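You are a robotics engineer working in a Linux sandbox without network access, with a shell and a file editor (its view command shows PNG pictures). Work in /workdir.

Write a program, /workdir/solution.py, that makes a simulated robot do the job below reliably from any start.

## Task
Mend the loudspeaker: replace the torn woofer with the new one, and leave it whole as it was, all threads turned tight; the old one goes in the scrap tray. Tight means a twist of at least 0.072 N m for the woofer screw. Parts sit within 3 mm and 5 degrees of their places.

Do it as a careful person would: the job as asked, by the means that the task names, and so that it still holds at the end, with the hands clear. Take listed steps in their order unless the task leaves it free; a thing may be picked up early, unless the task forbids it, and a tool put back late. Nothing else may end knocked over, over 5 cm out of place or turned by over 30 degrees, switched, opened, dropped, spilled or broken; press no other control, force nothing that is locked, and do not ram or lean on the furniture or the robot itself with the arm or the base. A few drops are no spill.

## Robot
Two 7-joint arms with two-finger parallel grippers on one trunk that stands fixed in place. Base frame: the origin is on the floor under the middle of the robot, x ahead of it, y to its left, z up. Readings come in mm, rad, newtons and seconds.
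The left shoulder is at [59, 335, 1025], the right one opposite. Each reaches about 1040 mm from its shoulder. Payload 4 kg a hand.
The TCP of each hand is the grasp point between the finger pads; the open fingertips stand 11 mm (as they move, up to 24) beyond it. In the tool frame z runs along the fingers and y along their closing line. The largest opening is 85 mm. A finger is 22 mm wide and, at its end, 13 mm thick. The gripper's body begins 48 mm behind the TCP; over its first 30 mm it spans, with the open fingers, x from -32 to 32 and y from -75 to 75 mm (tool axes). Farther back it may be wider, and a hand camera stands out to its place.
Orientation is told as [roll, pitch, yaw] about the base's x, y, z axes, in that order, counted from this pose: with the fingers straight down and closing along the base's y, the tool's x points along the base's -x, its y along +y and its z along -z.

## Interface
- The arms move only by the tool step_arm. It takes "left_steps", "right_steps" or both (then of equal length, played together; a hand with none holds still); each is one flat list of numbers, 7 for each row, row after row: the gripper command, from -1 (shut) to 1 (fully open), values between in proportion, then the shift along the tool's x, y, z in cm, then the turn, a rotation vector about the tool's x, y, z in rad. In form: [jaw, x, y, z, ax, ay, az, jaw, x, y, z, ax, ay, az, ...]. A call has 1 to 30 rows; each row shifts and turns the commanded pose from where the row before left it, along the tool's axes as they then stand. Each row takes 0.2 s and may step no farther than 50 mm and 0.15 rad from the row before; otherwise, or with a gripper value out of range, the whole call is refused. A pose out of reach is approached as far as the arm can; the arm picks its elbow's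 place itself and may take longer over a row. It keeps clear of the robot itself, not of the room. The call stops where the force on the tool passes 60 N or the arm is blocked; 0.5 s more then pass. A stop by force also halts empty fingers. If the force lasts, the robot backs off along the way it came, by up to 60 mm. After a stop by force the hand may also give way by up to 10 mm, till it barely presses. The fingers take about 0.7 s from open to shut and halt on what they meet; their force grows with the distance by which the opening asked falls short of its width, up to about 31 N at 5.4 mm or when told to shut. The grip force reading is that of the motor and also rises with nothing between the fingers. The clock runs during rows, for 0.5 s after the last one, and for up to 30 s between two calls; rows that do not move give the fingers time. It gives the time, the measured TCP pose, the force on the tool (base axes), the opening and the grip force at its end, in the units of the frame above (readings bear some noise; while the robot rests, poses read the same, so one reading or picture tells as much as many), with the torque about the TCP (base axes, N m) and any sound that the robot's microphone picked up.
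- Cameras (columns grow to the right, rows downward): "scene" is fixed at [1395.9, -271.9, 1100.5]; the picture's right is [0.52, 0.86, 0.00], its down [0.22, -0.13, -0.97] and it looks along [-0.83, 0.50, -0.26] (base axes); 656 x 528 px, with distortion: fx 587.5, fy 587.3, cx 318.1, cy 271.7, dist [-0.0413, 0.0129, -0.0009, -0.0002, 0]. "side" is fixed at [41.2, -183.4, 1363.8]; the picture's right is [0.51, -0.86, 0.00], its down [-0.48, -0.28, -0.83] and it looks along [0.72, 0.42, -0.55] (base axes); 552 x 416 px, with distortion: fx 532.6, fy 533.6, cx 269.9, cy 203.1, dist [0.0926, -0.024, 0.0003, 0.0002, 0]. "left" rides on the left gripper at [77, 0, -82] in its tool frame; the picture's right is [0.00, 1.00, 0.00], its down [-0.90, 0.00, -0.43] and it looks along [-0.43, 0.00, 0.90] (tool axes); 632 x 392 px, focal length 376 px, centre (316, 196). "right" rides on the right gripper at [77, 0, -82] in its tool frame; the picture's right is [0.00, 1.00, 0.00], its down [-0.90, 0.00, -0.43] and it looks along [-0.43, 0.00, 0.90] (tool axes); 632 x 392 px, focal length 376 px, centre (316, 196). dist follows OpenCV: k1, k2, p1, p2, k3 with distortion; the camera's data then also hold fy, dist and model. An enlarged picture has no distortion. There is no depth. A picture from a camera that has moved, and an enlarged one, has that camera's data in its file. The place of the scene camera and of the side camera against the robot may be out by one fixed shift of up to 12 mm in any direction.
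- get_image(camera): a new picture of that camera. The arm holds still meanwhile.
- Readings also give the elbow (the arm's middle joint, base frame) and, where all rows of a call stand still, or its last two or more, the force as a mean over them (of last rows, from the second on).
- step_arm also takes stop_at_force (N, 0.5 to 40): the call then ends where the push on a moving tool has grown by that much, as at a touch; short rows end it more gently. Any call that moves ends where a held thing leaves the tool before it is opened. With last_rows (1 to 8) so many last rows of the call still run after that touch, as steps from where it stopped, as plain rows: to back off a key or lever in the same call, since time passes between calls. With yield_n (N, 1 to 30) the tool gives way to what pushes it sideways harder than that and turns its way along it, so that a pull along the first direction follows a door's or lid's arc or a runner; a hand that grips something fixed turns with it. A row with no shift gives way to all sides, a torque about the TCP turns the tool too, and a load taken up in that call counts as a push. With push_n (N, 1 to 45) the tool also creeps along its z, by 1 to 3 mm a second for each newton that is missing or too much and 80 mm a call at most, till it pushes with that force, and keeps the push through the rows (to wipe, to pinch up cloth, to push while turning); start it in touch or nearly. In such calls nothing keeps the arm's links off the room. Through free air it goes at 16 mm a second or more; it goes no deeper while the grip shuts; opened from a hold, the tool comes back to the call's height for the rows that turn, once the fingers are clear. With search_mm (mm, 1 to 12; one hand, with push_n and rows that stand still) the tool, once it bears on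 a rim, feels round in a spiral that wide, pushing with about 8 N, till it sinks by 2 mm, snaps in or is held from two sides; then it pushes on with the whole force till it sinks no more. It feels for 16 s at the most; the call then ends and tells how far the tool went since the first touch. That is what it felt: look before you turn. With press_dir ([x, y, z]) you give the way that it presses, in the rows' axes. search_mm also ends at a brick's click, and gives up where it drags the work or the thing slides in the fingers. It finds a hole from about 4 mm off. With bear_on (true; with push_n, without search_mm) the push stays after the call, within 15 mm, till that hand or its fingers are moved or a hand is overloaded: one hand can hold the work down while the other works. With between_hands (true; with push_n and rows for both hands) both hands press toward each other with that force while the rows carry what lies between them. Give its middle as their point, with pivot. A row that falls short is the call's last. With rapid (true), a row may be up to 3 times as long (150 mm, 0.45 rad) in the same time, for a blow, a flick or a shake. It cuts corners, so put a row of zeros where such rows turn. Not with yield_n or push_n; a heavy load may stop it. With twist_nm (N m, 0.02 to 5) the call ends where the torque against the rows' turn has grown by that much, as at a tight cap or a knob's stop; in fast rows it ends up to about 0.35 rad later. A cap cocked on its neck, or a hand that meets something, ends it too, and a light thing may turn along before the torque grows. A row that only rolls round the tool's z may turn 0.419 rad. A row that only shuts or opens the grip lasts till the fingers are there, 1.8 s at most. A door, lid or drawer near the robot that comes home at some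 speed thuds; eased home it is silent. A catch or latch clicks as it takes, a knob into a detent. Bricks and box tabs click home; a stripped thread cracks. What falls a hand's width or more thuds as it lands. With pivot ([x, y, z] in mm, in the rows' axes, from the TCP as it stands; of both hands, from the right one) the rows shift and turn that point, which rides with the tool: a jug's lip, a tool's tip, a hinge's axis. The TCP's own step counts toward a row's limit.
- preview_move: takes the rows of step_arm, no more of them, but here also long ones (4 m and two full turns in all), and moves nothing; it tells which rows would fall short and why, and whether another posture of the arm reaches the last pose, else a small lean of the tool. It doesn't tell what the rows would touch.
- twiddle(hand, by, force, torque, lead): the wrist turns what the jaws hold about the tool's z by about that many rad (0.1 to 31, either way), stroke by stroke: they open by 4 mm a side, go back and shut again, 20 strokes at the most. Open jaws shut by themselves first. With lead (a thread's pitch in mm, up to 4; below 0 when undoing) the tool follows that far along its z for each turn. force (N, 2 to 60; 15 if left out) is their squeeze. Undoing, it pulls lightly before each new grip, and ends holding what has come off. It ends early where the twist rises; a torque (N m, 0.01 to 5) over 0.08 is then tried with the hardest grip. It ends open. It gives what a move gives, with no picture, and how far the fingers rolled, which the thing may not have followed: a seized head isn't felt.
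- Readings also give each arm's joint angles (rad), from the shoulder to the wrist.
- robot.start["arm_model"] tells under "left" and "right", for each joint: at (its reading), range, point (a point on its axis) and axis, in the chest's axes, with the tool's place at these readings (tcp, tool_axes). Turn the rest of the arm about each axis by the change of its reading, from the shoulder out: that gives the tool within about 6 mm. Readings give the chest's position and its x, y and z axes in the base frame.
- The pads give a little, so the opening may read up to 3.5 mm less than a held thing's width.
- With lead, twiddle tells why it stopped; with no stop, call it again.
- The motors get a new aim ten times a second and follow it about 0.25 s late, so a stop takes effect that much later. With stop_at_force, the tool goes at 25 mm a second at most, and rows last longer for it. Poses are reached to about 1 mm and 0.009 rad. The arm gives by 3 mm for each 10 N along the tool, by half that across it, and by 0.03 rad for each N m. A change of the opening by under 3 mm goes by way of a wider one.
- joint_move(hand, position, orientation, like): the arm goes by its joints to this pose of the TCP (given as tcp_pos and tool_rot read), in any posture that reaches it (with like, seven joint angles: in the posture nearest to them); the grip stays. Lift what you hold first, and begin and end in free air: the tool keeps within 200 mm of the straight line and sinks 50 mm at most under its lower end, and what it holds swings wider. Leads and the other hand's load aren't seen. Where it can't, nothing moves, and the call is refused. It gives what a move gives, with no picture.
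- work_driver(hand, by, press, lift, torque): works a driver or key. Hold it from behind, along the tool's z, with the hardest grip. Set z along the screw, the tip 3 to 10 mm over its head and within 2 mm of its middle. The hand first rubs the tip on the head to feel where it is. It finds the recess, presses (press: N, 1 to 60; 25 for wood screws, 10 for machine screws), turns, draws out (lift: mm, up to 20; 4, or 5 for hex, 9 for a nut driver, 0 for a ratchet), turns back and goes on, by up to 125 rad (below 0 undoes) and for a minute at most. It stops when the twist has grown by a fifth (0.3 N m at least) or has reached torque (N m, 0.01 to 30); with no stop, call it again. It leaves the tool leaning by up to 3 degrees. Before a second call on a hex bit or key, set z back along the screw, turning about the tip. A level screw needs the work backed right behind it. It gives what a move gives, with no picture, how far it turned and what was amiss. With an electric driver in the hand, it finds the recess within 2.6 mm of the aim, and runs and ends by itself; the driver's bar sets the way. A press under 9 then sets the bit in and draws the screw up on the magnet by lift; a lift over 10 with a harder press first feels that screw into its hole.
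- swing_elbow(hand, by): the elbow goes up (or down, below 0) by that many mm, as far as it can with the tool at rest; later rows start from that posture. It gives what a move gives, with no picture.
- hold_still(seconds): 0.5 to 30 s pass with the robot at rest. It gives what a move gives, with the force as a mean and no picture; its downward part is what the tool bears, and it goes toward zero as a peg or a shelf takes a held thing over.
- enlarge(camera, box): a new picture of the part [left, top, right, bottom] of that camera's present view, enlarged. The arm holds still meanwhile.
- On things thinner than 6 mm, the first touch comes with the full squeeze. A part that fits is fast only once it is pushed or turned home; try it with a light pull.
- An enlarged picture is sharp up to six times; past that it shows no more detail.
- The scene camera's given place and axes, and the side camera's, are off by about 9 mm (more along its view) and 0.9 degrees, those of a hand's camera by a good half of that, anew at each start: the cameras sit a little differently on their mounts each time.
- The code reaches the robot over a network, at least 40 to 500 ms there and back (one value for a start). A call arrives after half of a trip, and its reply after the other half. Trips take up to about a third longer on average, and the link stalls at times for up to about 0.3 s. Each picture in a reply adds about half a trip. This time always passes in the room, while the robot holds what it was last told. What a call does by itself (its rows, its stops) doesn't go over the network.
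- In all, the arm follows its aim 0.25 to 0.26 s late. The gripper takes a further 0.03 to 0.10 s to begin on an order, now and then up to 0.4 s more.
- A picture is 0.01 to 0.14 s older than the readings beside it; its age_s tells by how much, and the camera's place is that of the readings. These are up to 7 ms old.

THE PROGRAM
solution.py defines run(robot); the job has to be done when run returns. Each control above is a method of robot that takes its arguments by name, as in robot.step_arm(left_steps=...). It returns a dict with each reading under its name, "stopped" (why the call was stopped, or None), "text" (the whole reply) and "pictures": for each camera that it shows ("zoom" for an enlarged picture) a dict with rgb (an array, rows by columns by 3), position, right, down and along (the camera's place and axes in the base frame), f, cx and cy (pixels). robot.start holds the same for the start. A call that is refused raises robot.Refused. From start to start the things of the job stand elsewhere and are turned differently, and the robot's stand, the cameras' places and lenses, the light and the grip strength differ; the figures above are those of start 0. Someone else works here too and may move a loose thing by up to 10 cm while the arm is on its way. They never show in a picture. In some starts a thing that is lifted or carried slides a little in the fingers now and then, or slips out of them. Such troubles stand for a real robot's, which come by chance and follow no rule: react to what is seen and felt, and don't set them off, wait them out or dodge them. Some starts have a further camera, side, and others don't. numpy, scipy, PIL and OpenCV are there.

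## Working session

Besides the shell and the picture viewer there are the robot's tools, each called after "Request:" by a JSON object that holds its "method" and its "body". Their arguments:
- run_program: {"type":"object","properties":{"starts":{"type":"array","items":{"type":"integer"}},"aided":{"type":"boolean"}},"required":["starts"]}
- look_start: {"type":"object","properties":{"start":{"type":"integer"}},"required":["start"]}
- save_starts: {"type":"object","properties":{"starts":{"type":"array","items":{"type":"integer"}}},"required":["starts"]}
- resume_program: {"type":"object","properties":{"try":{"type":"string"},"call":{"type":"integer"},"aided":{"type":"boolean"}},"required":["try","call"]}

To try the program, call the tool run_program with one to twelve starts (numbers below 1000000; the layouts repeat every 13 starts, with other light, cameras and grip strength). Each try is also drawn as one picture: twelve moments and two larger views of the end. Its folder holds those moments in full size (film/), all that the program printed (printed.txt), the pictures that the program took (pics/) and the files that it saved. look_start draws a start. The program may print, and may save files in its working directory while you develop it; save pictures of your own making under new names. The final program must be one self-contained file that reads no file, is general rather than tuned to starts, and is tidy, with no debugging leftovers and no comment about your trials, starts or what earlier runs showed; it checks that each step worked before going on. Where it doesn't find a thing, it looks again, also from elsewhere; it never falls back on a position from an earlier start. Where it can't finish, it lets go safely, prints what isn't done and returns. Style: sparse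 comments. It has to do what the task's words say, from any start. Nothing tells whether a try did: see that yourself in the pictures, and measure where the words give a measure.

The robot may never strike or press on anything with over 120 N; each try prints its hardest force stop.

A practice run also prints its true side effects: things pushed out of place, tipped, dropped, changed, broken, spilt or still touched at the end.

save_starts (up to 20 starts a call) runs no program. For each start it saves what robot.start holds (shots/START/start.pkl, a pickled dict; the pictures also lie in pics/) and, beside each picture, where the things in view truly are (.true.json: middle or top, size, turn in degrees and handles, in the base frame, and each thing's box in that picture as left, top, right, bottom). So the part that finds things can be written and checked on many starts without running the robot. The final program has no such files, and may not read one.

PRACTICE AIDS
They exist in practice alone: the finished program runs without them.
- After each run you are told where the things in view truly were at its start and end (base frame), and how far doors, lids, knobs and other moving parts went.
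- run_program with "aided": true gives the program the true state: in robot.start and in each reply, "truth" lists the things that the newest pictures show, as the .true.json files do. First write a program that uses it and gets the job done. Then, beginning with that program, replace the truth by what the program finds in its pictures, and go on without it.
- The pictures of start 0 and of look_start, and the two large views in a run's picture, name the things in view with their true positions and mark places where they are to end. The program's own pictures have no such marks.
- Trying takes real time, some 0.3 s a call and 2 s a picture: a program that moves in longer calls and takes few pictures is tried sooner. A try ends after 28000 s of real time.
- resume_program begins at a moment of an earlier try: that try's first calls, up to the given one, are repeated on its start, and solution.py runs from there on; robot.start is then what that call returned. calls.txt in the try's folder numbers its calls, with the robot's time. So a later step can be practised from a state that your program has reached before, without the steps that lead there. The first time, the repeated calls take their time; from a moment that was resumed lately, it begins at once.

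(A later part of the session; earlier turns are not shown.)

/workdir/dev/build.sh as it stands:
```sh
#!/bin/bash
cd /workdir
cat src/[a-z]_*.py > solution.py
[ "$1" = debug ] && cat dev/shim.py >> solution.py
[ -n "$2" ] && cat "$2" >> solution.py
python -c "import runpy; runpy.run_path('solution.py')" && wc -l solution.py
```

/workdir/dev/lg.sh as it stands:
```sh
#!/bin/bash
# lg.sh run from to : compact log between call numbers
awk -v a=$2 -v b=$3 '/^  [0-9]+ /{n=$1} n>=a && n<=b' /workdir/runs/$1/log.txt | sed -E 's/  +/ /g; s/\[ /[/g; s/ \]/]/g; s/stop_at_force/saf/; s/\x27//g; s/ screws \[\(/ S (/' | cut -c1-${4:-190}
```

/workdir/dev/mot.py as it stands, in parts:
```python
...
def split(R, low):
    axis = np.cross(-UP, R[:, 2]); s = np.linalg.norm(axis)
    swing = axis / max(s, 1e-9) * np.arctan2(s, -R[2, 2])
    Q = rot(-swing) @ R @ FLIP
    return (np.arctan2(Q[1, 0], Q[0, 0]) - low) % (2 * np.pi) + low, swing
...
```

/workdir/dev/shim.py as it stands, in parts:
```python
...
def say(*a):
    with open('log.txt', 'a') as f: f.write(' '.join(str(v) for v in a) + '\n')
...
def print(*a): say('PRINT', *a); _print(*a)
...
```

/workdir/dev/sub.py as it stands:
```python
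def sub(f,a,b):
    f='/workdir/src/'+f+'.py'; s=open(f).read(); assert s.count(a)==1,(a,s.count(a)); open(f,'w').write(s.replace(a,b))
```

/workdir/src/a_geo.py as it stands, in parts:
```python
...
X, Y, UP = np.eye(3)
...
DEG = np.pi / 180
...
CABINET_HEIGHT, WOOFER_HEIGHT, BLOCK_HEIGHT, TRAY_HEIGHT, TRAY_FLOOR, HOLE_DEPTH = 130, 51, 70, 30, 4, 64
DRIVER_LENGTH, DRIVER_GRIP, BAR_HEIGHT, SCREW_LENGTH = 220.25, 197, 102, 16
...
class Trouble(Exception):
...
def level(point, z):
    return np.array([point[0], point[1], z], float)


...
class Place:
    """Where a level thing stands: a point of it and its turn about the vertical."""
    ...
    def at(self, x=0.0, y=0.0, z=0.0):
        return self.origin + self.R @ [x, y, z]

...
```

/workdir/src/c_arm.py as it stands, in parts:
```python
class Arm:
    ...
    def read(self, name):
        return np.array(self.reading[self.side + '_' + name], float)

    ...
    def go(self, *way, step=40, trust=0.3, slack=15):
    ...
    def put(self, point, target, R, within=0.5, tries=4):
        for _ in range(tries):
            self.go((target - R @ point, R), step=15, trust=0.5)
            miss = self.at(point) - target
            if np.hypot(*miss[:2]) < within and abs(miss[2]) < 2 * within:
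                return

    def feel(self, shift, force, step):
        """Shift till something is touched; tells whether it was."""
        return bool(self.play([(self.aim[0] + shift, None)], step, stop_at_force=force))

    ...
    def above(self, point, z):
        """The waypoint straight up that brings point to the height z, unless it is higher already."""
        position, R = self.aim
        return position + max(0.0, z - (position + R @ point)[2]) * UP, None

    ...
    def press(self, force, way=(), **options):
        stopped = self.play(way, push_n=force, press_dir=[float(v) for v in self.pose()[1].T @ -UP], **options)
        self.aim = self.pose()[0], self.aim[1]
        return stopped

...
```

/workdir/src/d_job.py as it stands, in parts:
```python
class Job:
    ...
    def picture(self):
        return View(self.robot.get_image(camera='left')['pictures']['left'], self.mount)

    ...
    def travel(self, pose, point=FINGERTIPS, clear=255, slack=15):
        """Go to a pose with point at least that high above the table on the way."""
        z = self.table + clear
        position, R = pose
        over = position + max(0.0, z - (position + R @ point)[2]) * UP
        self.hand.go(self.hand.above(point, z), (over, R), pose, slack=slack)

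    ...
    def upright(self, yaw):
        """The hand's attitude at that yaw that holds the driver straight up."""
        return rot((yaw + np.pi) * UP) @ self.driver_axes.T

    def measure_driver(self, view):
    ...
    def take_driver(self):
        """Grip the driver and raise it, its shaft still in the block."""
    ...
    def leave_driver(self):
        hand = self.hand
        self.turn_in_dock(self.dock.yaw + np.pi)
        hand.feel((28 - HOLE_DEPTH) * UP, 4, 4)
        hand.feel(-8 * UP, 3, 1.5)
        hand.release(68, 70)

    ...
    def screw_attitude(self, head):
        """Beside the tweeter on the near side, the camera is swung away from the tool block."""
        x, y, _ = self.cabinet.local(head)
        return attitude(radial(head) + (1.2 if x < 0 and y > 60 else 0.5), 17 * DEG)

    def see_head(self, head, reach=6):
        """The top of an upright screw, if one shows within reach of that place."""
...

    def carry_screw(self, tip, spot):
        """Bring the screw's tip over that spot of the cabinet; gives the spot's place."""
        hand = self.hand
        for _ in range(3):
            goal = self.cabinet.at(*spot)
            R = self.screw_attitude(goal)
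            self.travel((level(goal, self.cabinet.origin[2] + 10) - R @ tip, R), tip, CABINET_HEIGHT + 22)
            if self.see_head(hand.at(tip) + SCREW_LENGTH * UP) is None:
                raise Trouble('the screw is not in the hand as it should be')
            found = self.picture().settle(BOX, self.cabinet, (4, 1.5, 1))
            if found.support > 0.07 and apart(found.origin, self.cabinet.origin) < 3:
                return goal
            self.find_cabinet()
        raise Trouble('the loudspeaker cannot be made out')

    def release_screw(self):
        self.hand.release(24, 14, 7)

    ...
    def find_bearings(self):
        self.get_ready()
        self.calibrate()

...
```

```bash
cd /workdir && dev/lg.sh 034_start111 125 320 150 | grep -v 'feed l 2\|^# put\|^# free\|get_image' | awk '{print}' | cut -c1-140 | awk 'NR<8 || (NR>14 && NR<24) || NR>34'; grep -h 'dock_driver/feed.*stop_at' runs/03[34]*/log.txt | grep -v 111 | awk '{print $5,$NF}' | sort | uniq -c; grep -c 'dock_driver/feed.*TOUCH' runs/03[34]*/log.txt
```

```text
 126 208 dock_driver/feed l 16 {saf: 3} [363.7 245.7 996.2] F [-0.9 0.9 -2.9] Tz -0.01 w 42.1 j 1.64 -0.02 !! [TOUCH]
# feed False [3.35 -1.83 17.21]
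 128 212 dock_driver l 10 [375.6 108.9 1046.7] F [-0.6 -0.9 -3.2] Tz 0.01 w 42.1 j 1.29 -0.30 
# driver [78.16 -0.04 180.43] [-0.4 -0. -0.92] err None
 130 enlarge dock_driver
# search BLOCK_HOLE [361.36 248.02 810.04] 0.0 sup 1.00
 131 215 dock_driver l 5 [362.7 247.6 1042.6] F [0. -0.1 -3.2] Tz -0.01 w 42.1 j 1.55 -0.02 
 168 263 dock_driver/feed l 16 {saf: 3} [359.7 245.3 996.5] F [1.9 0.9 -3.3] Tz -0.01 w 42.1 j 1.65 -0.03 !! [TOUCH]
 174 271 dock_driver/feed l 16 {saf: 3} [361.4 249.3 996.5] F [0. -1.4 -3.9] Tz 0.03 w 42.1 j 1.65 -0.02 !! [TOUCH]
 180 278 dock_driver/feed l 16 {saf: 3} [363. 246.1 997.] F [-0.4 0.5 -3.1] Tz 0.0 w 42.1 j 1.65 -0.03 !! [TOUCH]
# feed False [3.05 -2.94 17.72]
 182 282 dock_driver l 9 [382.4 96.9 1070.8] F [-0.3 -0.2 -3.7] Tz 0.03 w 42.1 j 1.19 -0.33 
# driver [76.07 -1.56 182.1] [-0.39 0.01 -0.92] err None
 184 enlarge dock_driver
# search BLOCK_HOLE [361.06 248.87 810.04] 0.0 sup 1.00
 185 285 dock_driver l 5 [360.4 249.6 1042.6] F [-0.4 0.7 -3.3] Tz -0.02 w 42.1 j 1.56 0.00 
PRINT stopped: the driver could not be put back. Not done: undo screws, take out screws, scrap old woofer, fit new woofer, put in screws, ti
 235 349 let_go r 3 [349.6 -429.6 1150.9] F [0.6 0.3 -0.3] Tz 0.02 w 85.2 j 1.54 2.48 
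 236 352 let_go/dock_driver l 9 [360.5 129.5 1048.3] F [0.5 0.1 -4.5] Tz -0.03 w 42.1 j 1.40 -0.27 
# driver [75.24 -1.48 183.16] [-0.38 0.01 -0.92] err None
 238 enlarge let_go/dock_driver
# search BLOCK_HOLE [360.93 248.7 810.04] 0.0 sup 1.00
 239 354 let_go/dock_driver l 4 [363.8 252.3 1044.4] F [0.8 0.1 -2.9] Tz -0.01 w 42.1 j 1.55 0.00 
# driver [75.21 -1.51 183.16] [-0.38 0.01 -0.92] err None
 241 356 let_go/dock_driver/feed l 4 [359.2 247.5 1010.5] F [-0.4 0.3 -3.7] Tz -0.02 w 42.1 j 1.64 -0.02 
 248 367 let_go/dock_driver/feed l 16 {saf: 3} [362.6 248.5 997.5] F [-0.7 -0.5 -2.9] Tz -0.02 w 42.1 j 1.66 -0.01 !! [TOUCH]
 251 371 let_go/dock_driver/feed l 16 {saf: 3} [361.4 250. 997.3] F [-0.6 -0.1 -2.9] Tz 0.0 w 42.1 j 1.66 -0.01 !! [TOUCH]
 254 375 let_go/dock_driver/feed l 16 {saf: 3} [359.7 248.2 997.6] F [-0.4 -0.7 -3.1] Tz 0.01 w 42.1 j 1.67 -0.01 !! [TOUCH]
 260 383 let_go/dock_driver/feed l 16 {saf: 3} [361.4 247.6 997.3] F [-0.4 0.7 -3.] Tz 0.0 w 42.1 j 1.66 -0.01 !! [TOUCH]
 266 390 let_go/dock_driver/feed l 16 {saf: 3} [364. 248.6 997.8] F [-2.1 0.2 -0.8] Tz 0.0 w 42.1 j 1.65 -0.01 !! [TOUCH]
 272 397 let_go/dock_driver/feed l 16 {saf: 3} [359.3 247.4 997.8] F [1.4 1. -2.6] Tz 0.0 w 42.1 j 1.67 -0.02 !! [TOUCH]
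 278 405 let_go/dock_driver/feed l 16 {saf: 3} [360.9 250.1 997.9] F [1.6 -1.2 -3.5] Tz 0.01 w 42.1 j 1.66 -0.02 !! [TOUCH]
 284 412 let_go/dock_driver/feed l 16 {saf: 3} [362.5 248.3 998.1] F [-1.6 -0.5 -2.6] Tz -0.04 w 42.1 j 1.66 -0.01 !! [TOUCH]
# feed False [1.45 -1.11 17.46]
 286 416 let_go/dock_driver l 10 [368.4 114.6 1047.8] F [0. 0.4 -3.] Tz 0.0 w 42.1 j 1.35 -0.31 
# driver [75.17 -1.49 183.71] [-0.38 0.01 -0.93] err None
 288 enlarge let_go/dock_driver
# search BLOCK_HOLE [360.45 249.16 810.04] 0.0 sup 1.00
 289 419 let_go/dock_driver l 5 [360.4 249. 1043.1] F [0. -0.6 -3.] Tz -0.01 w 42.1 j 1.57 -0.01 
# driver [75.24 -1.42 183.73] [-0.38 0.01 -0.93] err None
 291 421 let_go/dock_driver/feed l 4 [360.2 249.5 1012.9] F [0.2 -0.3 -3.1] Tz 0.02 w 42.1 j 1.63 -0.01 
 301 438 let_go/dock_driver/feed l 16 {saf: 3} [361.5 249.8 982.2] F [0.5 -0.2 -2.8] Tz -0.01 w 42.1 j 1.69 -0.01 
# feed True [1.41 -0.07 -1.38]
# driver [75.41 -1.22 183.79] [-0.38 0.01 -0.92] err None
 303 440 let_go/leave_driver/turn_in_dock l 3 [361.3 249.4 983.3] F [-0.4 -0.6 -2.9] Tz 0.0 w 42.1 j 1.69 -0.02 
 304 442 let_go/leave_driver l 10 {saf: 4} [361.1 249.9 947.6] F [1.2 -1.3 -3.3] Tz -0.01 w 42.1 j 1.75 -0.02 
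 305 444 let_go/leave_driver l 7 {saf: 3} [361.2 249.2 944.3] F [1.6 -0.6 -2.5] Tz 0.01 w 42.1 j 1.75 -0.02 !! [TOUCH]
 306 446 let_go/leave_driver l 4 [359.9 250.1 944.1] F [1.2 0.4 -0.2] Tz -0.01 w 69.0 j 1.76 -0.02 
 307 448 let_go/leave_driver l 6 [360.9 248.8 1013.3] F [0. 0. 1.] Tz 0.01 w 69.0 j 1.63 -0.02 
 308 450 let_go l 4 [360.9 248.8 1013.2] F [-0.1 -0.6 -0.8] Tz 0.0 w 85.3 j 1.63 -0.02 
 309 451 let_go l 3 [360.9 248.9 1033.1] F [0.6 0.5 -0.7] Tz -0.04 w 85.3 j 1.59 -0.02 
 310 452 let_go l 2 [360.9 248.9 1032.9] F [-0.6 -0.2 0.1] Tz -0.03 w 85.3 j 1.59 -0.02 
      1 16 -0.01
      1 16 -0.05
      1 16 -0.22
      1 16 -0.24
      1 16 -0.25
      1 16 -0.64
      1 16 -0.76
      1 16 0.10
     50 16 ['TOUCH']
     11 17 ['TOUCH']
      2 26 -0.04
      1 26 -0.07
      1 26 -0.13
      2 26 -0.17
      1 26 -0.19
      1 26 -0.20
      1 26 -0.29
      2 26 -0.30
      1 26 -0.48
      1 26 -0.49
      1 26 -0.53
      1 26 -0.55
      1 26 -0.64
      2 26 -0.65
      1 26 -0.67
      1 26 -0.69
      1 26 0.00
      1 26 0.04
      1 26 0.10
      1 26 0.11
     16 26 ['TOUCH']
      1 6 -0.52
runs/033_start0/log.txt:1
runs/033_start10/log.txt:2
runs/033_start11/log.txt:1
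runs/033_start12/log.txt:0
runs/033_start2/log.txt:1
runs/033_start5/log.txt:0
runs/034_start101/log.txt:0
runs/034_start102/log.txt:1
runs/034_start103/log.txt:0
runs/034_start104/log.txt:0
runs/034_start105/log.txt:24
runs/034_start106/log.txt:9
runs/034_start107/log.txt:0
runs/034_start108/log.txt:1
runs/034_start109/log.txt:0
runs/034_start110/log.txt:0
runs/034_start111/log.txt:37
runs/034_start112/log.txt:0
```

```bash
cd /workdir && cat > /tmp/a.py <<'E'
import re,glob,numpy as np
def vec(s): return np.array(s.split(),float)
for d in sorted(glob.glob('/workdir/runs/034*')+glob.glob('/workdir/runs/033*')):
    L=open(d+'/log.txt').read().split('\n'); out=[]; seq=[]; tips=[]
    for l in L:
        m=re.match(r'  \d+ \d+ (\S*dock_driver/feed) l \d+ \{.*?\} \[(.*?)\]',l)
        if m: seq.append((vec(m[2]),'TOUCH' in l))
        m=re.match(r'# feed (\w+) \[(.*?)\]',l)
        if m and seq:
            off=vec(m[2])-seq[-1][0]
            out.append(' '.join('(%.1f,%.1f%s)'%(*(p+off)[:2],' z%.0f'%((p+off)[2]-25) if t else ' OK') for p,t in seq)); seq=[]
        m=re.match(r'#    tip \[(.*?)\]',l)
        if m: tips.append(vec(m[1]))
    print(d[-8:],'tips',np.mean(tips,0)[:2].round(1),' | '.join(out)[:700])
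E
python /tmp/a.py; grep -h '# mount' runs/034_start1{05,06,11,01,10}/log.txt
```

```text
3_start0 tips [0.1 0.2] (-0.3,0.0 z-11) (1.0,-0.1 OK) | (1.2,-0.8 OK)
_start10 tips [0.3 0.2] (0.4,-0.3 OK) | (-0.6,0.5 z-11) (0.9,0.2 z-10) (-0.4,1.0 OK)
_start11 tips [-0.1  0.3] (0.5,-1.9 OK) | (-0.8,1.2 z-10) (0.9,0.4 OK)
_start12 tips [-0.2 -0.4] (0.1,-0.1 OK) | (-0.8,0.5 OK)
3_start2 tips [ 0.1 -0. ] (-0.0,0.5 OK) | (-1.2,-0.2 z-10) (0.7,1.0 OK)
3_start5 tips [ 0.1 -0.5] (0.2,0.2 OK) | (-0.2,0.3 OK)
start101 tips [0.4 0.1] (0.0,0.9 OK) | (1.4,0.1 OK)
start102 tips [0.2 0.2] (-0.5,1.0 OK) | (-0.2,-1.1 z-10) (0.2,0.7 OK)
start103 tips [0.3 0.5] (-0.3,0.8 OK)
start104 tips [ 0.1 -0.3] (0.2,-0.4 OK) | (1.0,-0.8 OK)
start105 tips [ 0.1 -0.6] (0.2,-0.3 z-7) (0.6,-1.2 z-7) (-0.8,0.4 z-7) (-1.6,-0.5 z-6) (-0.5,-1.6 z-7) (1.5,-0.3 z-6) (-0.6,-2.1 z-7) (-0.4,1.3 z-7) (1.5,-1.8 z-7) | (-0.1,-1.3 z-10) (-0.8,-0.1 z-10) (0.9,1.0 OK) | (1.1,0.7 z-7) (0.9,-0.9 z-7) (1.1,0.4 z-7) (-0.8,-0.7 z-7) (0.1,-1.7 z-7) (2.6,-0.4 z-7) (-0.6,-1.7 z-7) (0.2,1.6 z-7) (2.8,-3.0 z-7) | (-0.9,-0.4 z-10) (1.7,0.6 z-10) (0.4,0.4 z-10) (-1.2,-0.1 z-10) (0.5,-0.6 OK)
start106 tips [-0.1 -0.2] (2.9,-1.1 z-8) (2.7,-1.5 z-8) (2.0,-0.5 z-8) (0.4,-1.5 z-8) (1.1,-2.7 z-8) (3.9,-1.3 z-8) (0.6,-2.5 z-8) (2.5,0.4 z-8) (2.7,-3.2 z-8) | (0.1,0.5 OK) | (1.1,0.0 OK)
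start107 tips [-0.2  0. ] (1.0,-0.4 OK) | (0.7,0.2 OK)
start108 tips [ 0.5 -0.1] (-0.1,0.2 z-10) (-0.3,0.5 OK) | (-0.1,0.6 OK)
start109 tips [ 0.6 -0. ] (0.9,-0.0 OK)
start110 tips [0.1 0.4] (0.4,-0.1 OK) | (0.8,0.6 OK)
start111 tips [0.7 0.1] (2.0,-0.0 z-8) (3.0,-0.2 z-8) (1.0,0.2 z-8) (0.6,-0.7 z-8) (1.8,-0.9 z-8) (3.8,-0.4 z-8) (0.1,-2.4 z-8) (1.0,2.0 z-8) (3.4,-1.8 z-8) | (1.4,-1.5 z-8) (3.4,-1.2 z-8) (1.9,-0.0 z-8) (0.6,-1.2 z-8) (2.2,-2.2 z-8) (4.2,-2.0 z-8) (-0.2,-3.7 z-8) (1.4,0.3 z-8) (3.1,-2.9 z-7) | (2.3,0.1 z-8) (1.8,0.9 z-8) (0.6,1.5 z-8) (-0.3,0.7 z-8) (0.3,-0.4 z-8) (3.0,1.2 z-8) (0.0,-0.7 z-8) (1.2,2.0 z-8) (1.9,-1.6 z-8) | (-0.8,-1.6 z-8) (1.6,-0.9 z-8) (0.3,0.6 z-8) (-1.4,-1.2 z-8) (0.3,-1.8 z-8) (2.9,-0.8 z-8) (-1.8,-2.0 z-8) (-0.2,0.7 z-8) (1.4,-1.1 z-8) | (0.3,-1.6 z-11) (1.4,-0.1 OK)
start112 tips [ 0.1 -0.1] (0.0,0.2 OK) | (-0.3,0.1 OK) (1.3,-0.7 OK)
# mount [ 5.77  7.   -1.51  3.26  9.82 -5.9   0.39  0.    0.21] table 740.24
# mount [-4.73 -2.14 -4.6  -2.2   4.2  -2.44 -0.06  0.43  0.05] table 740.07
# mount [-0.96  4.43 -0.06  6.62 -9.55 -2.25 -0.15 -0.44 -0.02] table 740.04
# mount [ -1.33   2.86  -0.55 -11.82   2.43   8.1   -0.19  -0.48   0.01] table 739.98
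# mount [-4.86 -1.97 -2.72 -2.95  0.38  7.39  0.24  0.11  0.18] table 739.86
```

```bash
cd /workdir && sed -n 80,88p runs/034_start111/calls.txt | cut -c1-150; cat > solution.py <<'E'
import numpy as np
from scipy.spatial.transform import Rotation
def run(robot):
    r=robot.start
    def show(r): print(r['left_tcp_pos'],r['left_force'],r['left_torque'],[l for l in r['text'].split('\n') if l and not l.startswith(('left_','right_','chest','clock','truth'))])
    show(r)
    R=Rotation.from_euler('xyz',r['left_tool_rot']).as_matrix()@np.diag([-1,1,-1])
    d=(R.T@[0,0,-1.]).tolist()
    r=robot.step_arm(left_steps=[-1,0,0,0,0,0,0]*5,push_n=3,press_dir=d); show(r)
    r=robot.step_arm(left_steps=[-1,0,0,0,0,0,0]*5,push_n=6,press_dir=d); show(r)
    r=robot.step_arm(left_steps=[-1,0,0,0,0,0,0]*3,push_n=6,press_dir=d,search_mm=3); show(r); print(r['clock'])
E
```

```text
80 148.4 s step_arm
81 149.6 s step_arm
82 150.8 s step_arm
83 152.0 s step_arm
84 155.4 s step_arm
85 156.5 s step_arm
86 157.7 s step_arm
87 158.8 s step_arm
88 160.0 s step_arm
```

Request:
{"method": "resume_program", "body": {"try": "034_start111", "call": 84}}

```text
start 111: the program ran to its end; ended at 178 s after 3 calls; force stops 0; side effects: speaker tools power is still touched; picture: runs/035_start111/film.png
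truly, at the start (base frame, mm): spare loudspeaker middle [628.0, 111.0, 806.0], turned -5.0 degrees; new woofer middle [397.0, 51.0, 773.0], turned -85.0 degrees; woofer screw middle [583.0, 35.0, 867.0], turned -5.0 degrees; woofer screw middle [589.0, 113.0, 867.0], turned -5.0 degrees; woofer screw middle [660.0, 29.0, 867.0], turned -5.0 degrees; woofer screw middle [667.0, 107.0, 867.0], turned -5.0 degrees; torn woofer middle [625.0, 71.0, 853.0], turned -5.0 degrees; scrap tray top [835.0, 75.0, 744.0], turned 0.0 degrees; electric cross screwdriver middle [362.0, 248.0, 899.0], turned -14.0 degrees; cross screwdriver middle [443.0, 227.0, 841.0], turned -14.0 degrees; way bar (green end pushed in: it drives in; red: o middle [363.0, 252.0, 848.0], slid to -5.0 (shut -5.0, open 5.0); electric cross screwdriver shaft middle [362.0, 247.0, 795.0], turned to -0.0 degrees (shut 0.0, open 360.0); tool block middle [403.0, 237.0, 775.0], turned -14.0 degrees; leaflet middle [762.0, 408.0, 873.0], turned -7.0 degrees
truly, at the end (base frame, mm): spare loudspeaker middle [628.0, 111.0, 806.0], turned -5.0 degrees; new woofer middle [397.0, 51.0, 773.0], turned -85.0 degrees; woofer screw middle [582.0, 35.0, 872.0], turned -115.0 degrees; woofer screw middle [589.0, 113.0, 872.0], turned -162.0 degrees; woofer screw middle [660.0, 29.0, 872.0], turned -46.0 degrees; woofer screw middle [667.0, 106.0, 872.0], turned -161.0 degrees; torn woofer middle [625.0, 71.0, 853.0], turned -5.0 degrees; scrap tray top [835.0, 75.0, 744.0], turned 0.0 degrees; electric cross screwdriver middle [362.0, 249.0, 899.0], turned -16.0 degrees; way bar (green end pushed in: it drives in; red: o middle [363.0, 253.0, 848.0], slid to -5.0 (shut -5.0, open 5.0); cross screwdriver middle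 [445.0, 226.0, 841.0], turned -14.0 degrees; electric cross screwdriver shaft middle [362.0, 248.0, 795.0], turned to 17495.8 degrees (shut 0.0, open 360.0); tool block middle [403.0, 237.0, 775.0], turned -14.0 degrees; leaflet middle [762.0, 408.0, 873.0], turned -7.0 degrees
truly, parts that move: way bar (green end pushed in: it drives in; red: o slides from -5 (shut) to 5 (open) mm: -5 at the start, -5 to -5 on the way, -5 at the end; electric cross screwdriver shaft turns from 0 (shut) to 360 (open) degrees: -0 at the start, -0.2 to 17495.8 on the way, 17495.8 at the end
[361.7, 247.4, 980.4] [0.1, 0.7, -3.7] [-0.01, -0.02, 0.02] ["left joints allow a turn about the tool's z of: [4.189, -4.189]"]
[361.3, 247.7, 974.1] [0.1, -0.2, -3.1] [-0.01, 0.01, 0.0] ["left joints allow a turn about the tool's z of: [4.189, -4.189]"]
[361.2, 247.0, 964.1] [-0.4, 1.2, -3.7] [0.01, 0.0, -0.01] ["left joints allow a turn about the tool's z of: [4.189, -4.189]"]
[361.1, 249.5, 941.9] [1.1, -1.9, 3.9] [-0.23, -0.08, -0.04] ["left joints allow a turn about the tool's z of: [4.363, -4.363]", 'the left tool went since the first touch: [-0.3, 2.1, 0.0]']
178.0
```

```bash
cd /workdir && cat > /tmp/e.py <<'E'
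exec(open('/workdir/dev/sub.py').read())
s=open('/workdir/src/d_job.py').read()
def between(a,b,new):
    global s
    i=s.index(a); j=s.index(b,i); s=s[:i]+new+s[j:]
between('    def carry_screw','    def release_screw','''    def carry_screw(self, tip, spot):
        """Bring the screw's tip over that spot of the cabinet; gives the spot's place."""
        goal = self.cabinet.at(*spot)
        R = self.screw_attitude(goal)
        self.travel((level(goal, self.cabinet.origin[2] + 10) - R @ tip, R), tip, CABINET_HEIGHT + 22)
        if self.see_head(self.hand.at(tip) + SCREW_LENGTH * UP) is None:
            raise Trouble('the screw is not in the hand as it should be')
        return goal

''')
open('/workdir/src/d_job.py','w').write(s)
E
python /tmp/e.py; cat > dev/x4.py <<'E'


def _exp(self):
    hand = self.hand
    self.take_driver(); self.measure_driver(self.picture())
    rng = np.random.default_rng(1)
    for k in range(16):
        hand.go(hand.above(self.tip, self.dock.origin[2] + 5), step=12)
        yaw = self.dock.yaw + np.pi - k * 7.5 * DEG
        R = self.upright(yaw); hand.go((self.dock.at(z=6) - R @ self.tip, R))
        self.measure_driver(self.picture()); R = self.upright(yaw)
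        off = level(rng.normal(0, 0.6, 2), 0)
        hand.put(self.tip, self.dock.at(z=3) + off, R, 0.6)
        t = hand.feel(-20 * UP, 3, 2); a = hand.at(self.tip) - self.dock.origin
        if t:
            hand.press(6, rest=3); b = hand.at(self.tip) - self.dock.origin; c = None
            if b[2] > -14:
                t0 = hand.reading['clock']; hand.press(7, rest=2, search_mm=3); c = hand.at(self.tip) - self.dock.origin, hand.reading['clock'] - t0
            say('#EXP', k, a, 'press', b, 'search', c)
        else: say('#EXP', k, a)
    self.leave_driver()
def _r(robot):
    job = Job(robot); job.find_bearings(); job.cabinet = Place([0, 0, 0], 0); _exp(job)
_run = _r
E
dev/build.sh debug dev/x4.py
```

```text
1102 solution.py
```

Request:
{"method": "run_program", "body": {"starts": [111,105,106], "aided": true}}

```text
start 111: the program ran to its end; ended at 356 s after 159 calls; force stops 0; side effects: none; picture: runs/036_start111/film.png
truly, at the start (base frame, mm): spare loudspeaker middle [628.0, 111.0, 806.0], turned -5.0 degrees; new woofer middle [397.0, 51.0, 773.0], turned -85.0 degrees; woofer screw middle [583.0, 35.0, 867.0], turned -5.0 degrees; woofer screw middle [589.0, 113.0, 867.0], turned -5.0 degrees; woofer screw middle [660.0, 29.0, 867.0], turned -5.0 degrees; woofer screw middle [667.0, 107.0, 867.0], turned -5.0 degrees; torn woofer middle [625.0, 71.0, 853.0], turned -5.0 degrees; scrap tray top [835.0, 75.0, 744.0], turned 0.0 degrees; electric cross screwdriver middle [362.0, 248.0, 899.0], turned -14.0 degrees; cross screwdriver middle [443.0, 227.0, 841.0], turned -14.0 degrees; way bar (green end pushed in: it drives in; red: o middle [363.0, 252.0, 848.0], slid to -5.0 (shut -5.0, open 5.0); electric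 cross screwdriver shaft middle [362.0, 247.0, 795.0], turned to -0.0 degrees (shut 0.0, open 360.0); tool block middle [403.0, 237.0, 775.0], turned -14.0 degrees; leaflet middle [762.0, 408.0, 873.0], turned -7.0 degrees
truly, at the end (base frame, mm): spare loudspeaker middle [628.0, 111.0, 806.0], turned -5.0 degrees; new woofer middle [397.0, 51.0, 773.0], turned -85.0 degrees; woofer screw middle [583.0, 35.0, 867.0], turned -5.0 degrees; woofer screw middle [589.0, 113.0, 867.0], turned -5.0 degrees; woofer screw middle [660.0, 29.0, 867.0], turned -5.0 degrees; woofer screw middle [667.0, 107.0, 867.0], turned -5.0 degrees; torn woofer middle [625.0, 71.0, 853.0], turned -5.0 degrees; scrap tray top [835.0, 75.0, 744.0], turned 0.0 degrees; electric cross screwdriver middle [363.0, 247.0, 899.0], turned -14.0 degrees; way bar (green end pushed in: it drives in; red: o middle [364.0, 252.0, 848.0], slid to -5.0 (shut -5.0, open 5.0); cross screwdriver middle [442.0, 225.0, 841.0], turned -14.0 degrees; electric cross screwdriver shaft middle [362.0, 247.0, 795.0], turned to 11921.2 degrees (shut 0.0, open 360.0); tool block middle [403.0, 236.0, 775.0], turned -14.0 degrees
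truly, parts that move: way bar (green end pushed in: it drives in; red: o slides from -5 (shut) to 5 (open) mm: -5 at the start, -5 to -5 on the way, -5 at the end; electric cross screwdriver shaft turns from 0 (shut) to 360 (open) degrees: -0 at the start, -0.2 to 11921.4 on the way, 11921.2 at the end

start 105: the program ran to its end; ended at 271 s after 158 calls; force stops 0; side effects: none; picture: runs/036_start105/film.png
truly, at the start (base frame, mm): spare loudspeaker middle [634.0, 93.0, 806.0], turned 2.0 degrees; new woofer middle [437.0, -4.0, 773.0], turned 90.0 degrees; woofer screw middle [597.0, 13.0, 867.0], turned 2.0 degrees; woofer screw middle [595.0, 91.0, 867.0], turned 2.0 degrees; woofer screw middle [675.0, 16.0, 867.0], turned 2.0 degrees; woofer screw middle [673.0, 94.0, 867.0], turned 2.0 degrees; torn woofer middle [635.0, 53.0, 853.0], turned 2.0 degrees; scrap tray top [835.0, 25.0, 744.0], turned 0.0 degrees; electric cross screwdriver middle [362.0, 232.0, 899.0], turned 5.0 degrees; cross screwdriver middle [445.0, 238.0, 841.0], turned 5.0 degrees; way bar (green end pushed in: it drives in; red: o middle [361.0, 237.0, 848.0], slid to -5.0 (shut -5.0, open 5.0); electric cross screwdriver shaft middle [362.0, 231.0, 795.0], turned to -0.0 degrees (shut 0.0, open 360.0); tool block middle [404.0, 235.0, 775.0], turned 5.0 degrees; leaflet middle [816.0, 370.0, 873.0], turned -6.0 degrees
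truly, at the end (base frame, mm): spare loudspeaker middle [634.0, 93.0, 806.0], turned 2.0 degrees; new woofer middle [437.0, -4.0, 773.0], turned 90.0 degrees; woofer screw middle [597.0, 13.0, 867.0], turned 2.0 degrees; woofer screw middle [595.0, 91.0, 867.0], turned 2.0 degrees; woofer screw middle [675.0, 16.0, 867.0], turned 2.0 degrees; woofer screw middle [673.0, 94.0, 867.0], turned 2.0 degrees; torn woofer middle [635.0, 53.0, 853.0], turned 2.0 degrees; scrap tray top [835.0, 25.0, 744.0], turned 0.0 degrees; electric cross screwdriver middle [363.0, 231.0, 899.0], turned 5.0 degrees; way bar (green end pushed in: it drives in; red: o middle [362.0, 236.0, 848.0], slid to -5.0 (shut -5.0, open 5.0); cross screwdriver middle [444.0, 237.0, 841.0], turned 5.0 degrees; electric cross screwdriver shaft middle [361.0, 231.0, 795.0], turned to 6524.0 degrees (shut 0.0, open 360.0); tool block middle [403.0, 235.0, 775.0], turned 5.0 degrees
truly, parts that move: way bar (green end pushed in: it drives in; red: o slides from -5 (shut) to 5 (open) mm: -5 at the start, -5 to -5 on the way, -5 at the end; electric cross screwdriver shaft turns from 0 (shut) to 360 (open) degrees: -0 at the start, -0.3 to 6524 on the way, 6524 at the end

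start 106: the program ran to its end; ended at 250 s after 152 calls; force stops 0; side effects: none; picture: runs/036_start106/film.png
truly, at the start (base frame, mm): spare loudspeaker middle [627.0, 62.0, 806.0], turned 3.0 degrees; new woofer middle [450.0, 13.0, 773.0], turned 150.0 degrees; woofer screw middle [593.0, -19.0, 867.0], turned 3.0 degrees; woofer screw middle [589.0, 59.0, 867.0], turned 3.0 degrees; woofer screw middle [671.0, -15.0, 867.0], turned 3.0 degrees; woofer screw middle [666.0, 63.0, 867.0], turned 3.0 degrees; torn woofer middle [630.0, 22.0, 853.0], turned 3.0 degrees; scrap tray top [835.0, 25.0, 744.0], turned 0.0 degrees; electric cross screwdriver middle [353.0, 166.0, 899.0], turned 34.0 degrees; cross screwdriver middle [423.0, 211.0, 841.0], turned 34.0 degrees; way bar (green end pushed in: it drives in; red: o middle [350.0, 169.0, 848.0], slid to -5.0 (shut -5.0, open 5.0); electric cross screwdriver shaft middle [353.0, 165.0, 795.0], turned to -0.0 degrees (shut 0.0, open 360.0); tool block middle [388.0, 188.0, 775.0], turned 34.0 degrees
truly, at the end (base frame, mm): spare loudspeaker middle [627.0, 62.0, 806.0], turned 3.0 degrees; new woofer middle [450.0, 13.0, 773.0], turned 150.0 degrees; woofer screw middle [593.0, -19.0, 867.0], turned 3.0 degrees; woofer screw middle [589.0, 59.0, 867.0], turned 3.0 degrees; woofer screw middle [671.0, -15.0, 867.0], turned 3.0 degrees; woofer screw middle [666.0, 63.0, 867.0], turned 3.0 degrees; torn woofer middle [630.0, 22.0, 853.0], turned 3.0 degrees; scrap tray top [835.0, 25.0, 744.0], turned 0.0 degrees; electric cross screwdriver middle [354.0, 166.0, 899.0], turned 34.0 degrees; way bar (green end pushed in: it drives in; red: o middle [351.0, 170.0, 848.0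], slid to -5.0 (shut -5.0, open 5.0); cross screwdriver middle [422.0, 212.0, 841.0], turned 34.0 degrees; electric cross screwdriver shaft middle [353.0, 165.0, 795.0], turned to 6054.4 degrees (shut 0.0, open 360.0); tool block middle [389.0, 188.0, 775.0], turned 34.0 degrees
truly, parts that move: way bar (green end pushed in: it drives in; red: o slides from -5 (shut) to 5 (open) mm: -5 at the start, -5 to -5 on the way, -5 at the end; electric cross screwdriver shaft turns from 0 (shut) to 360 (open) degrees: -0 at the start, -0 to 6054.4 on the way, 6054.4 at the end
```

```bash
cd /workdir && for d in runs/036*; do echo $d; grep '#EXP\|Error' $d/log.txt | sed -E 's/ +/ /g'; grep '# driver' $d/log.txt | sed -E 's/.*err//' | tr -d '[]' | awk '{x+=$1;y+=$2;z+=$3;n++} END{print "mean err",x/n,y/n,z/n}'; done
```

```text
runs/036_start105
#EXP 0 [ -0.09 0.56 -16.74]
#EXP 1 [ -0.37 0.09 -17.02]
#EXP 2 [ 0.46 0.96 -16.55]
#EXP 3 [ -0.13 0.55 -15.55]
#EXP 4 [ 0.29 1.02 -15.01]
#EXP 5 [ 0.27 1.29 -10.18] press [ 0.12 0.58 -13.38] search (array([ -0.55, 0.52, -64.08]), 21.19999999999999)
#EXP 6 [ -1.11 0.12 -16.34]
#EXP 7 [ 0.23 0.4 -15.86]
#EXP 8 [ 0.1 -0.17 -16.24]
#EXP 9 [ -1.07 -0.14 -16.65]
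#EXP 10 [ 0.18 0.99 -15.87]
#EXP 11 [ 1.12 0.78 -10.17] press [ 0.49 0.82 -13.37] search (array([ 0.75, 0.35, -64.06]), 21.599999999999994)
#EXP 12 [-1.82 -1.76 0.01] press [-1.26 -2.02 0.01] search (array([ -0.43, 4.43, -64.45]), 9.100000000000023)
#EXP 13 [ 0.96 1.22 -5.16] press [ 0.78 1.71 -8.35] search (array([ 0.32, -0.79, -64.24]), 22.099999999999994)
#EXP 14 [ -0.11 -0.07 -16.61]
#EXP 15 [ -0.23 -2.01 -16.33]
mean err 0.553333 0.226667 0.0233333
runs/036_start106
#EXP 0 [ 0.34 0.7 -16.7 ]
#EXP 1 [ 0.42 0.28 -17.43]
#EXP 2 [ 0.75 0.33 -16.93]
#EXP 3 [ -1.01 0.14 -15.62]
#EXP 4 [ -0.09 1.22 -16.92]
#EXP 5 [ 1.05 -0.03 -17.47]
#EXP 6 [ -0.18 0.66 -16.46]
#EXP 7 [ -1.31 0.36 -10.77] press [ -1.36 0.19 -13.87] search (array([ -1.08, 0.7 , -64.36]), 21.0)
#EXP 8 [ -0.45 0.2 -17.13]
#EXP 9 [ -0.87 0.84 -10.72] press [ -0.37 0.34 -14.22] search None
#EXP 10 [ 0.15 -0.14 -10.71] press [ -0.58 0.05 -14.01] search None
#EXP 11 [ -0.51 0.29 -15.93]
#EXP 12 [ -1.97 -0.49 -16.71]
#EXP 13 [ -0.04 -0.13 -10.62] press [ -0.85 0.08 -13.62] search (array([ -1.04, 0.53, -64.52]), 21.599999999999994)
#EXP 14 [ -0.55 0.84 -16.85]
#EXP 15 [ -0.12 0.92 -10.47] press [ -0.46 0.92 -13.67] search (array([ -0.08, -0.92, -64.36]), 23.200000000000017)
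mean err 0.657778 -0.308333 -0.184444
runs/036_start111
#EXP 0 [ -0.21 0.33 -16.51]
#EXP 1 [ 0.26 -0.46 -16.65]
#EXP 2 [ 1.28 -0.72 -16.44]
#EXP 3 [ 0.18 -0.47 -16.47]
#EXP 4 [ 1.54 0.13 -17.06]
#EXP 5 [ -0.32 0.25 -10.65] press [ -0.52 0.15 -13.65] search (array([ -0.98, 0.13, -64.45]), 21.400000000000006)
#EXP 6 [ -0.72 1.09 -10.45] press [ -0.01 0.16 -13.25] search (array([ -1. , 0.23, -64.65]), 21.5)
#EXP 7 [ 0.26 0.54 -17.41]
#EXP 8 [ 0.73 0.52 -10.37] press [ 0.3 0.35 -13.67] search (array([ 0.18, -0.56, -64.57]), 21.69999999999999)
#EXP 9 [ -0.78 0.04 -16.83]
#EXP 10 [ 0.13 0.25 -16.46]
#EXP 11 [ -0.27 0.27 -16.38]
#EXP 12 [ -0.79 0.21 -16.79]
#EXP 13 [ -0.8 -0.15 -10.44] press [ -1.26 0.31 -13.54] search (array([ -0.72, -0.37, -64.63]), 21.400000000000006)
#EXP 14 [ -0.65 -0.02 -10.45] press [ -1.18 0.37 -13.74] search (array([ -2.23, -1.05, -64.35]), 21.30000000000001)
#EXP 15 [-0.51 -0.36 -5.53] press [-1.6 -1.05 -9.11] search (array([ 0.63, 0.48, -64.61]), 24.80000000000001)
mean err 0.124444 -0.128333 -0.487778
```

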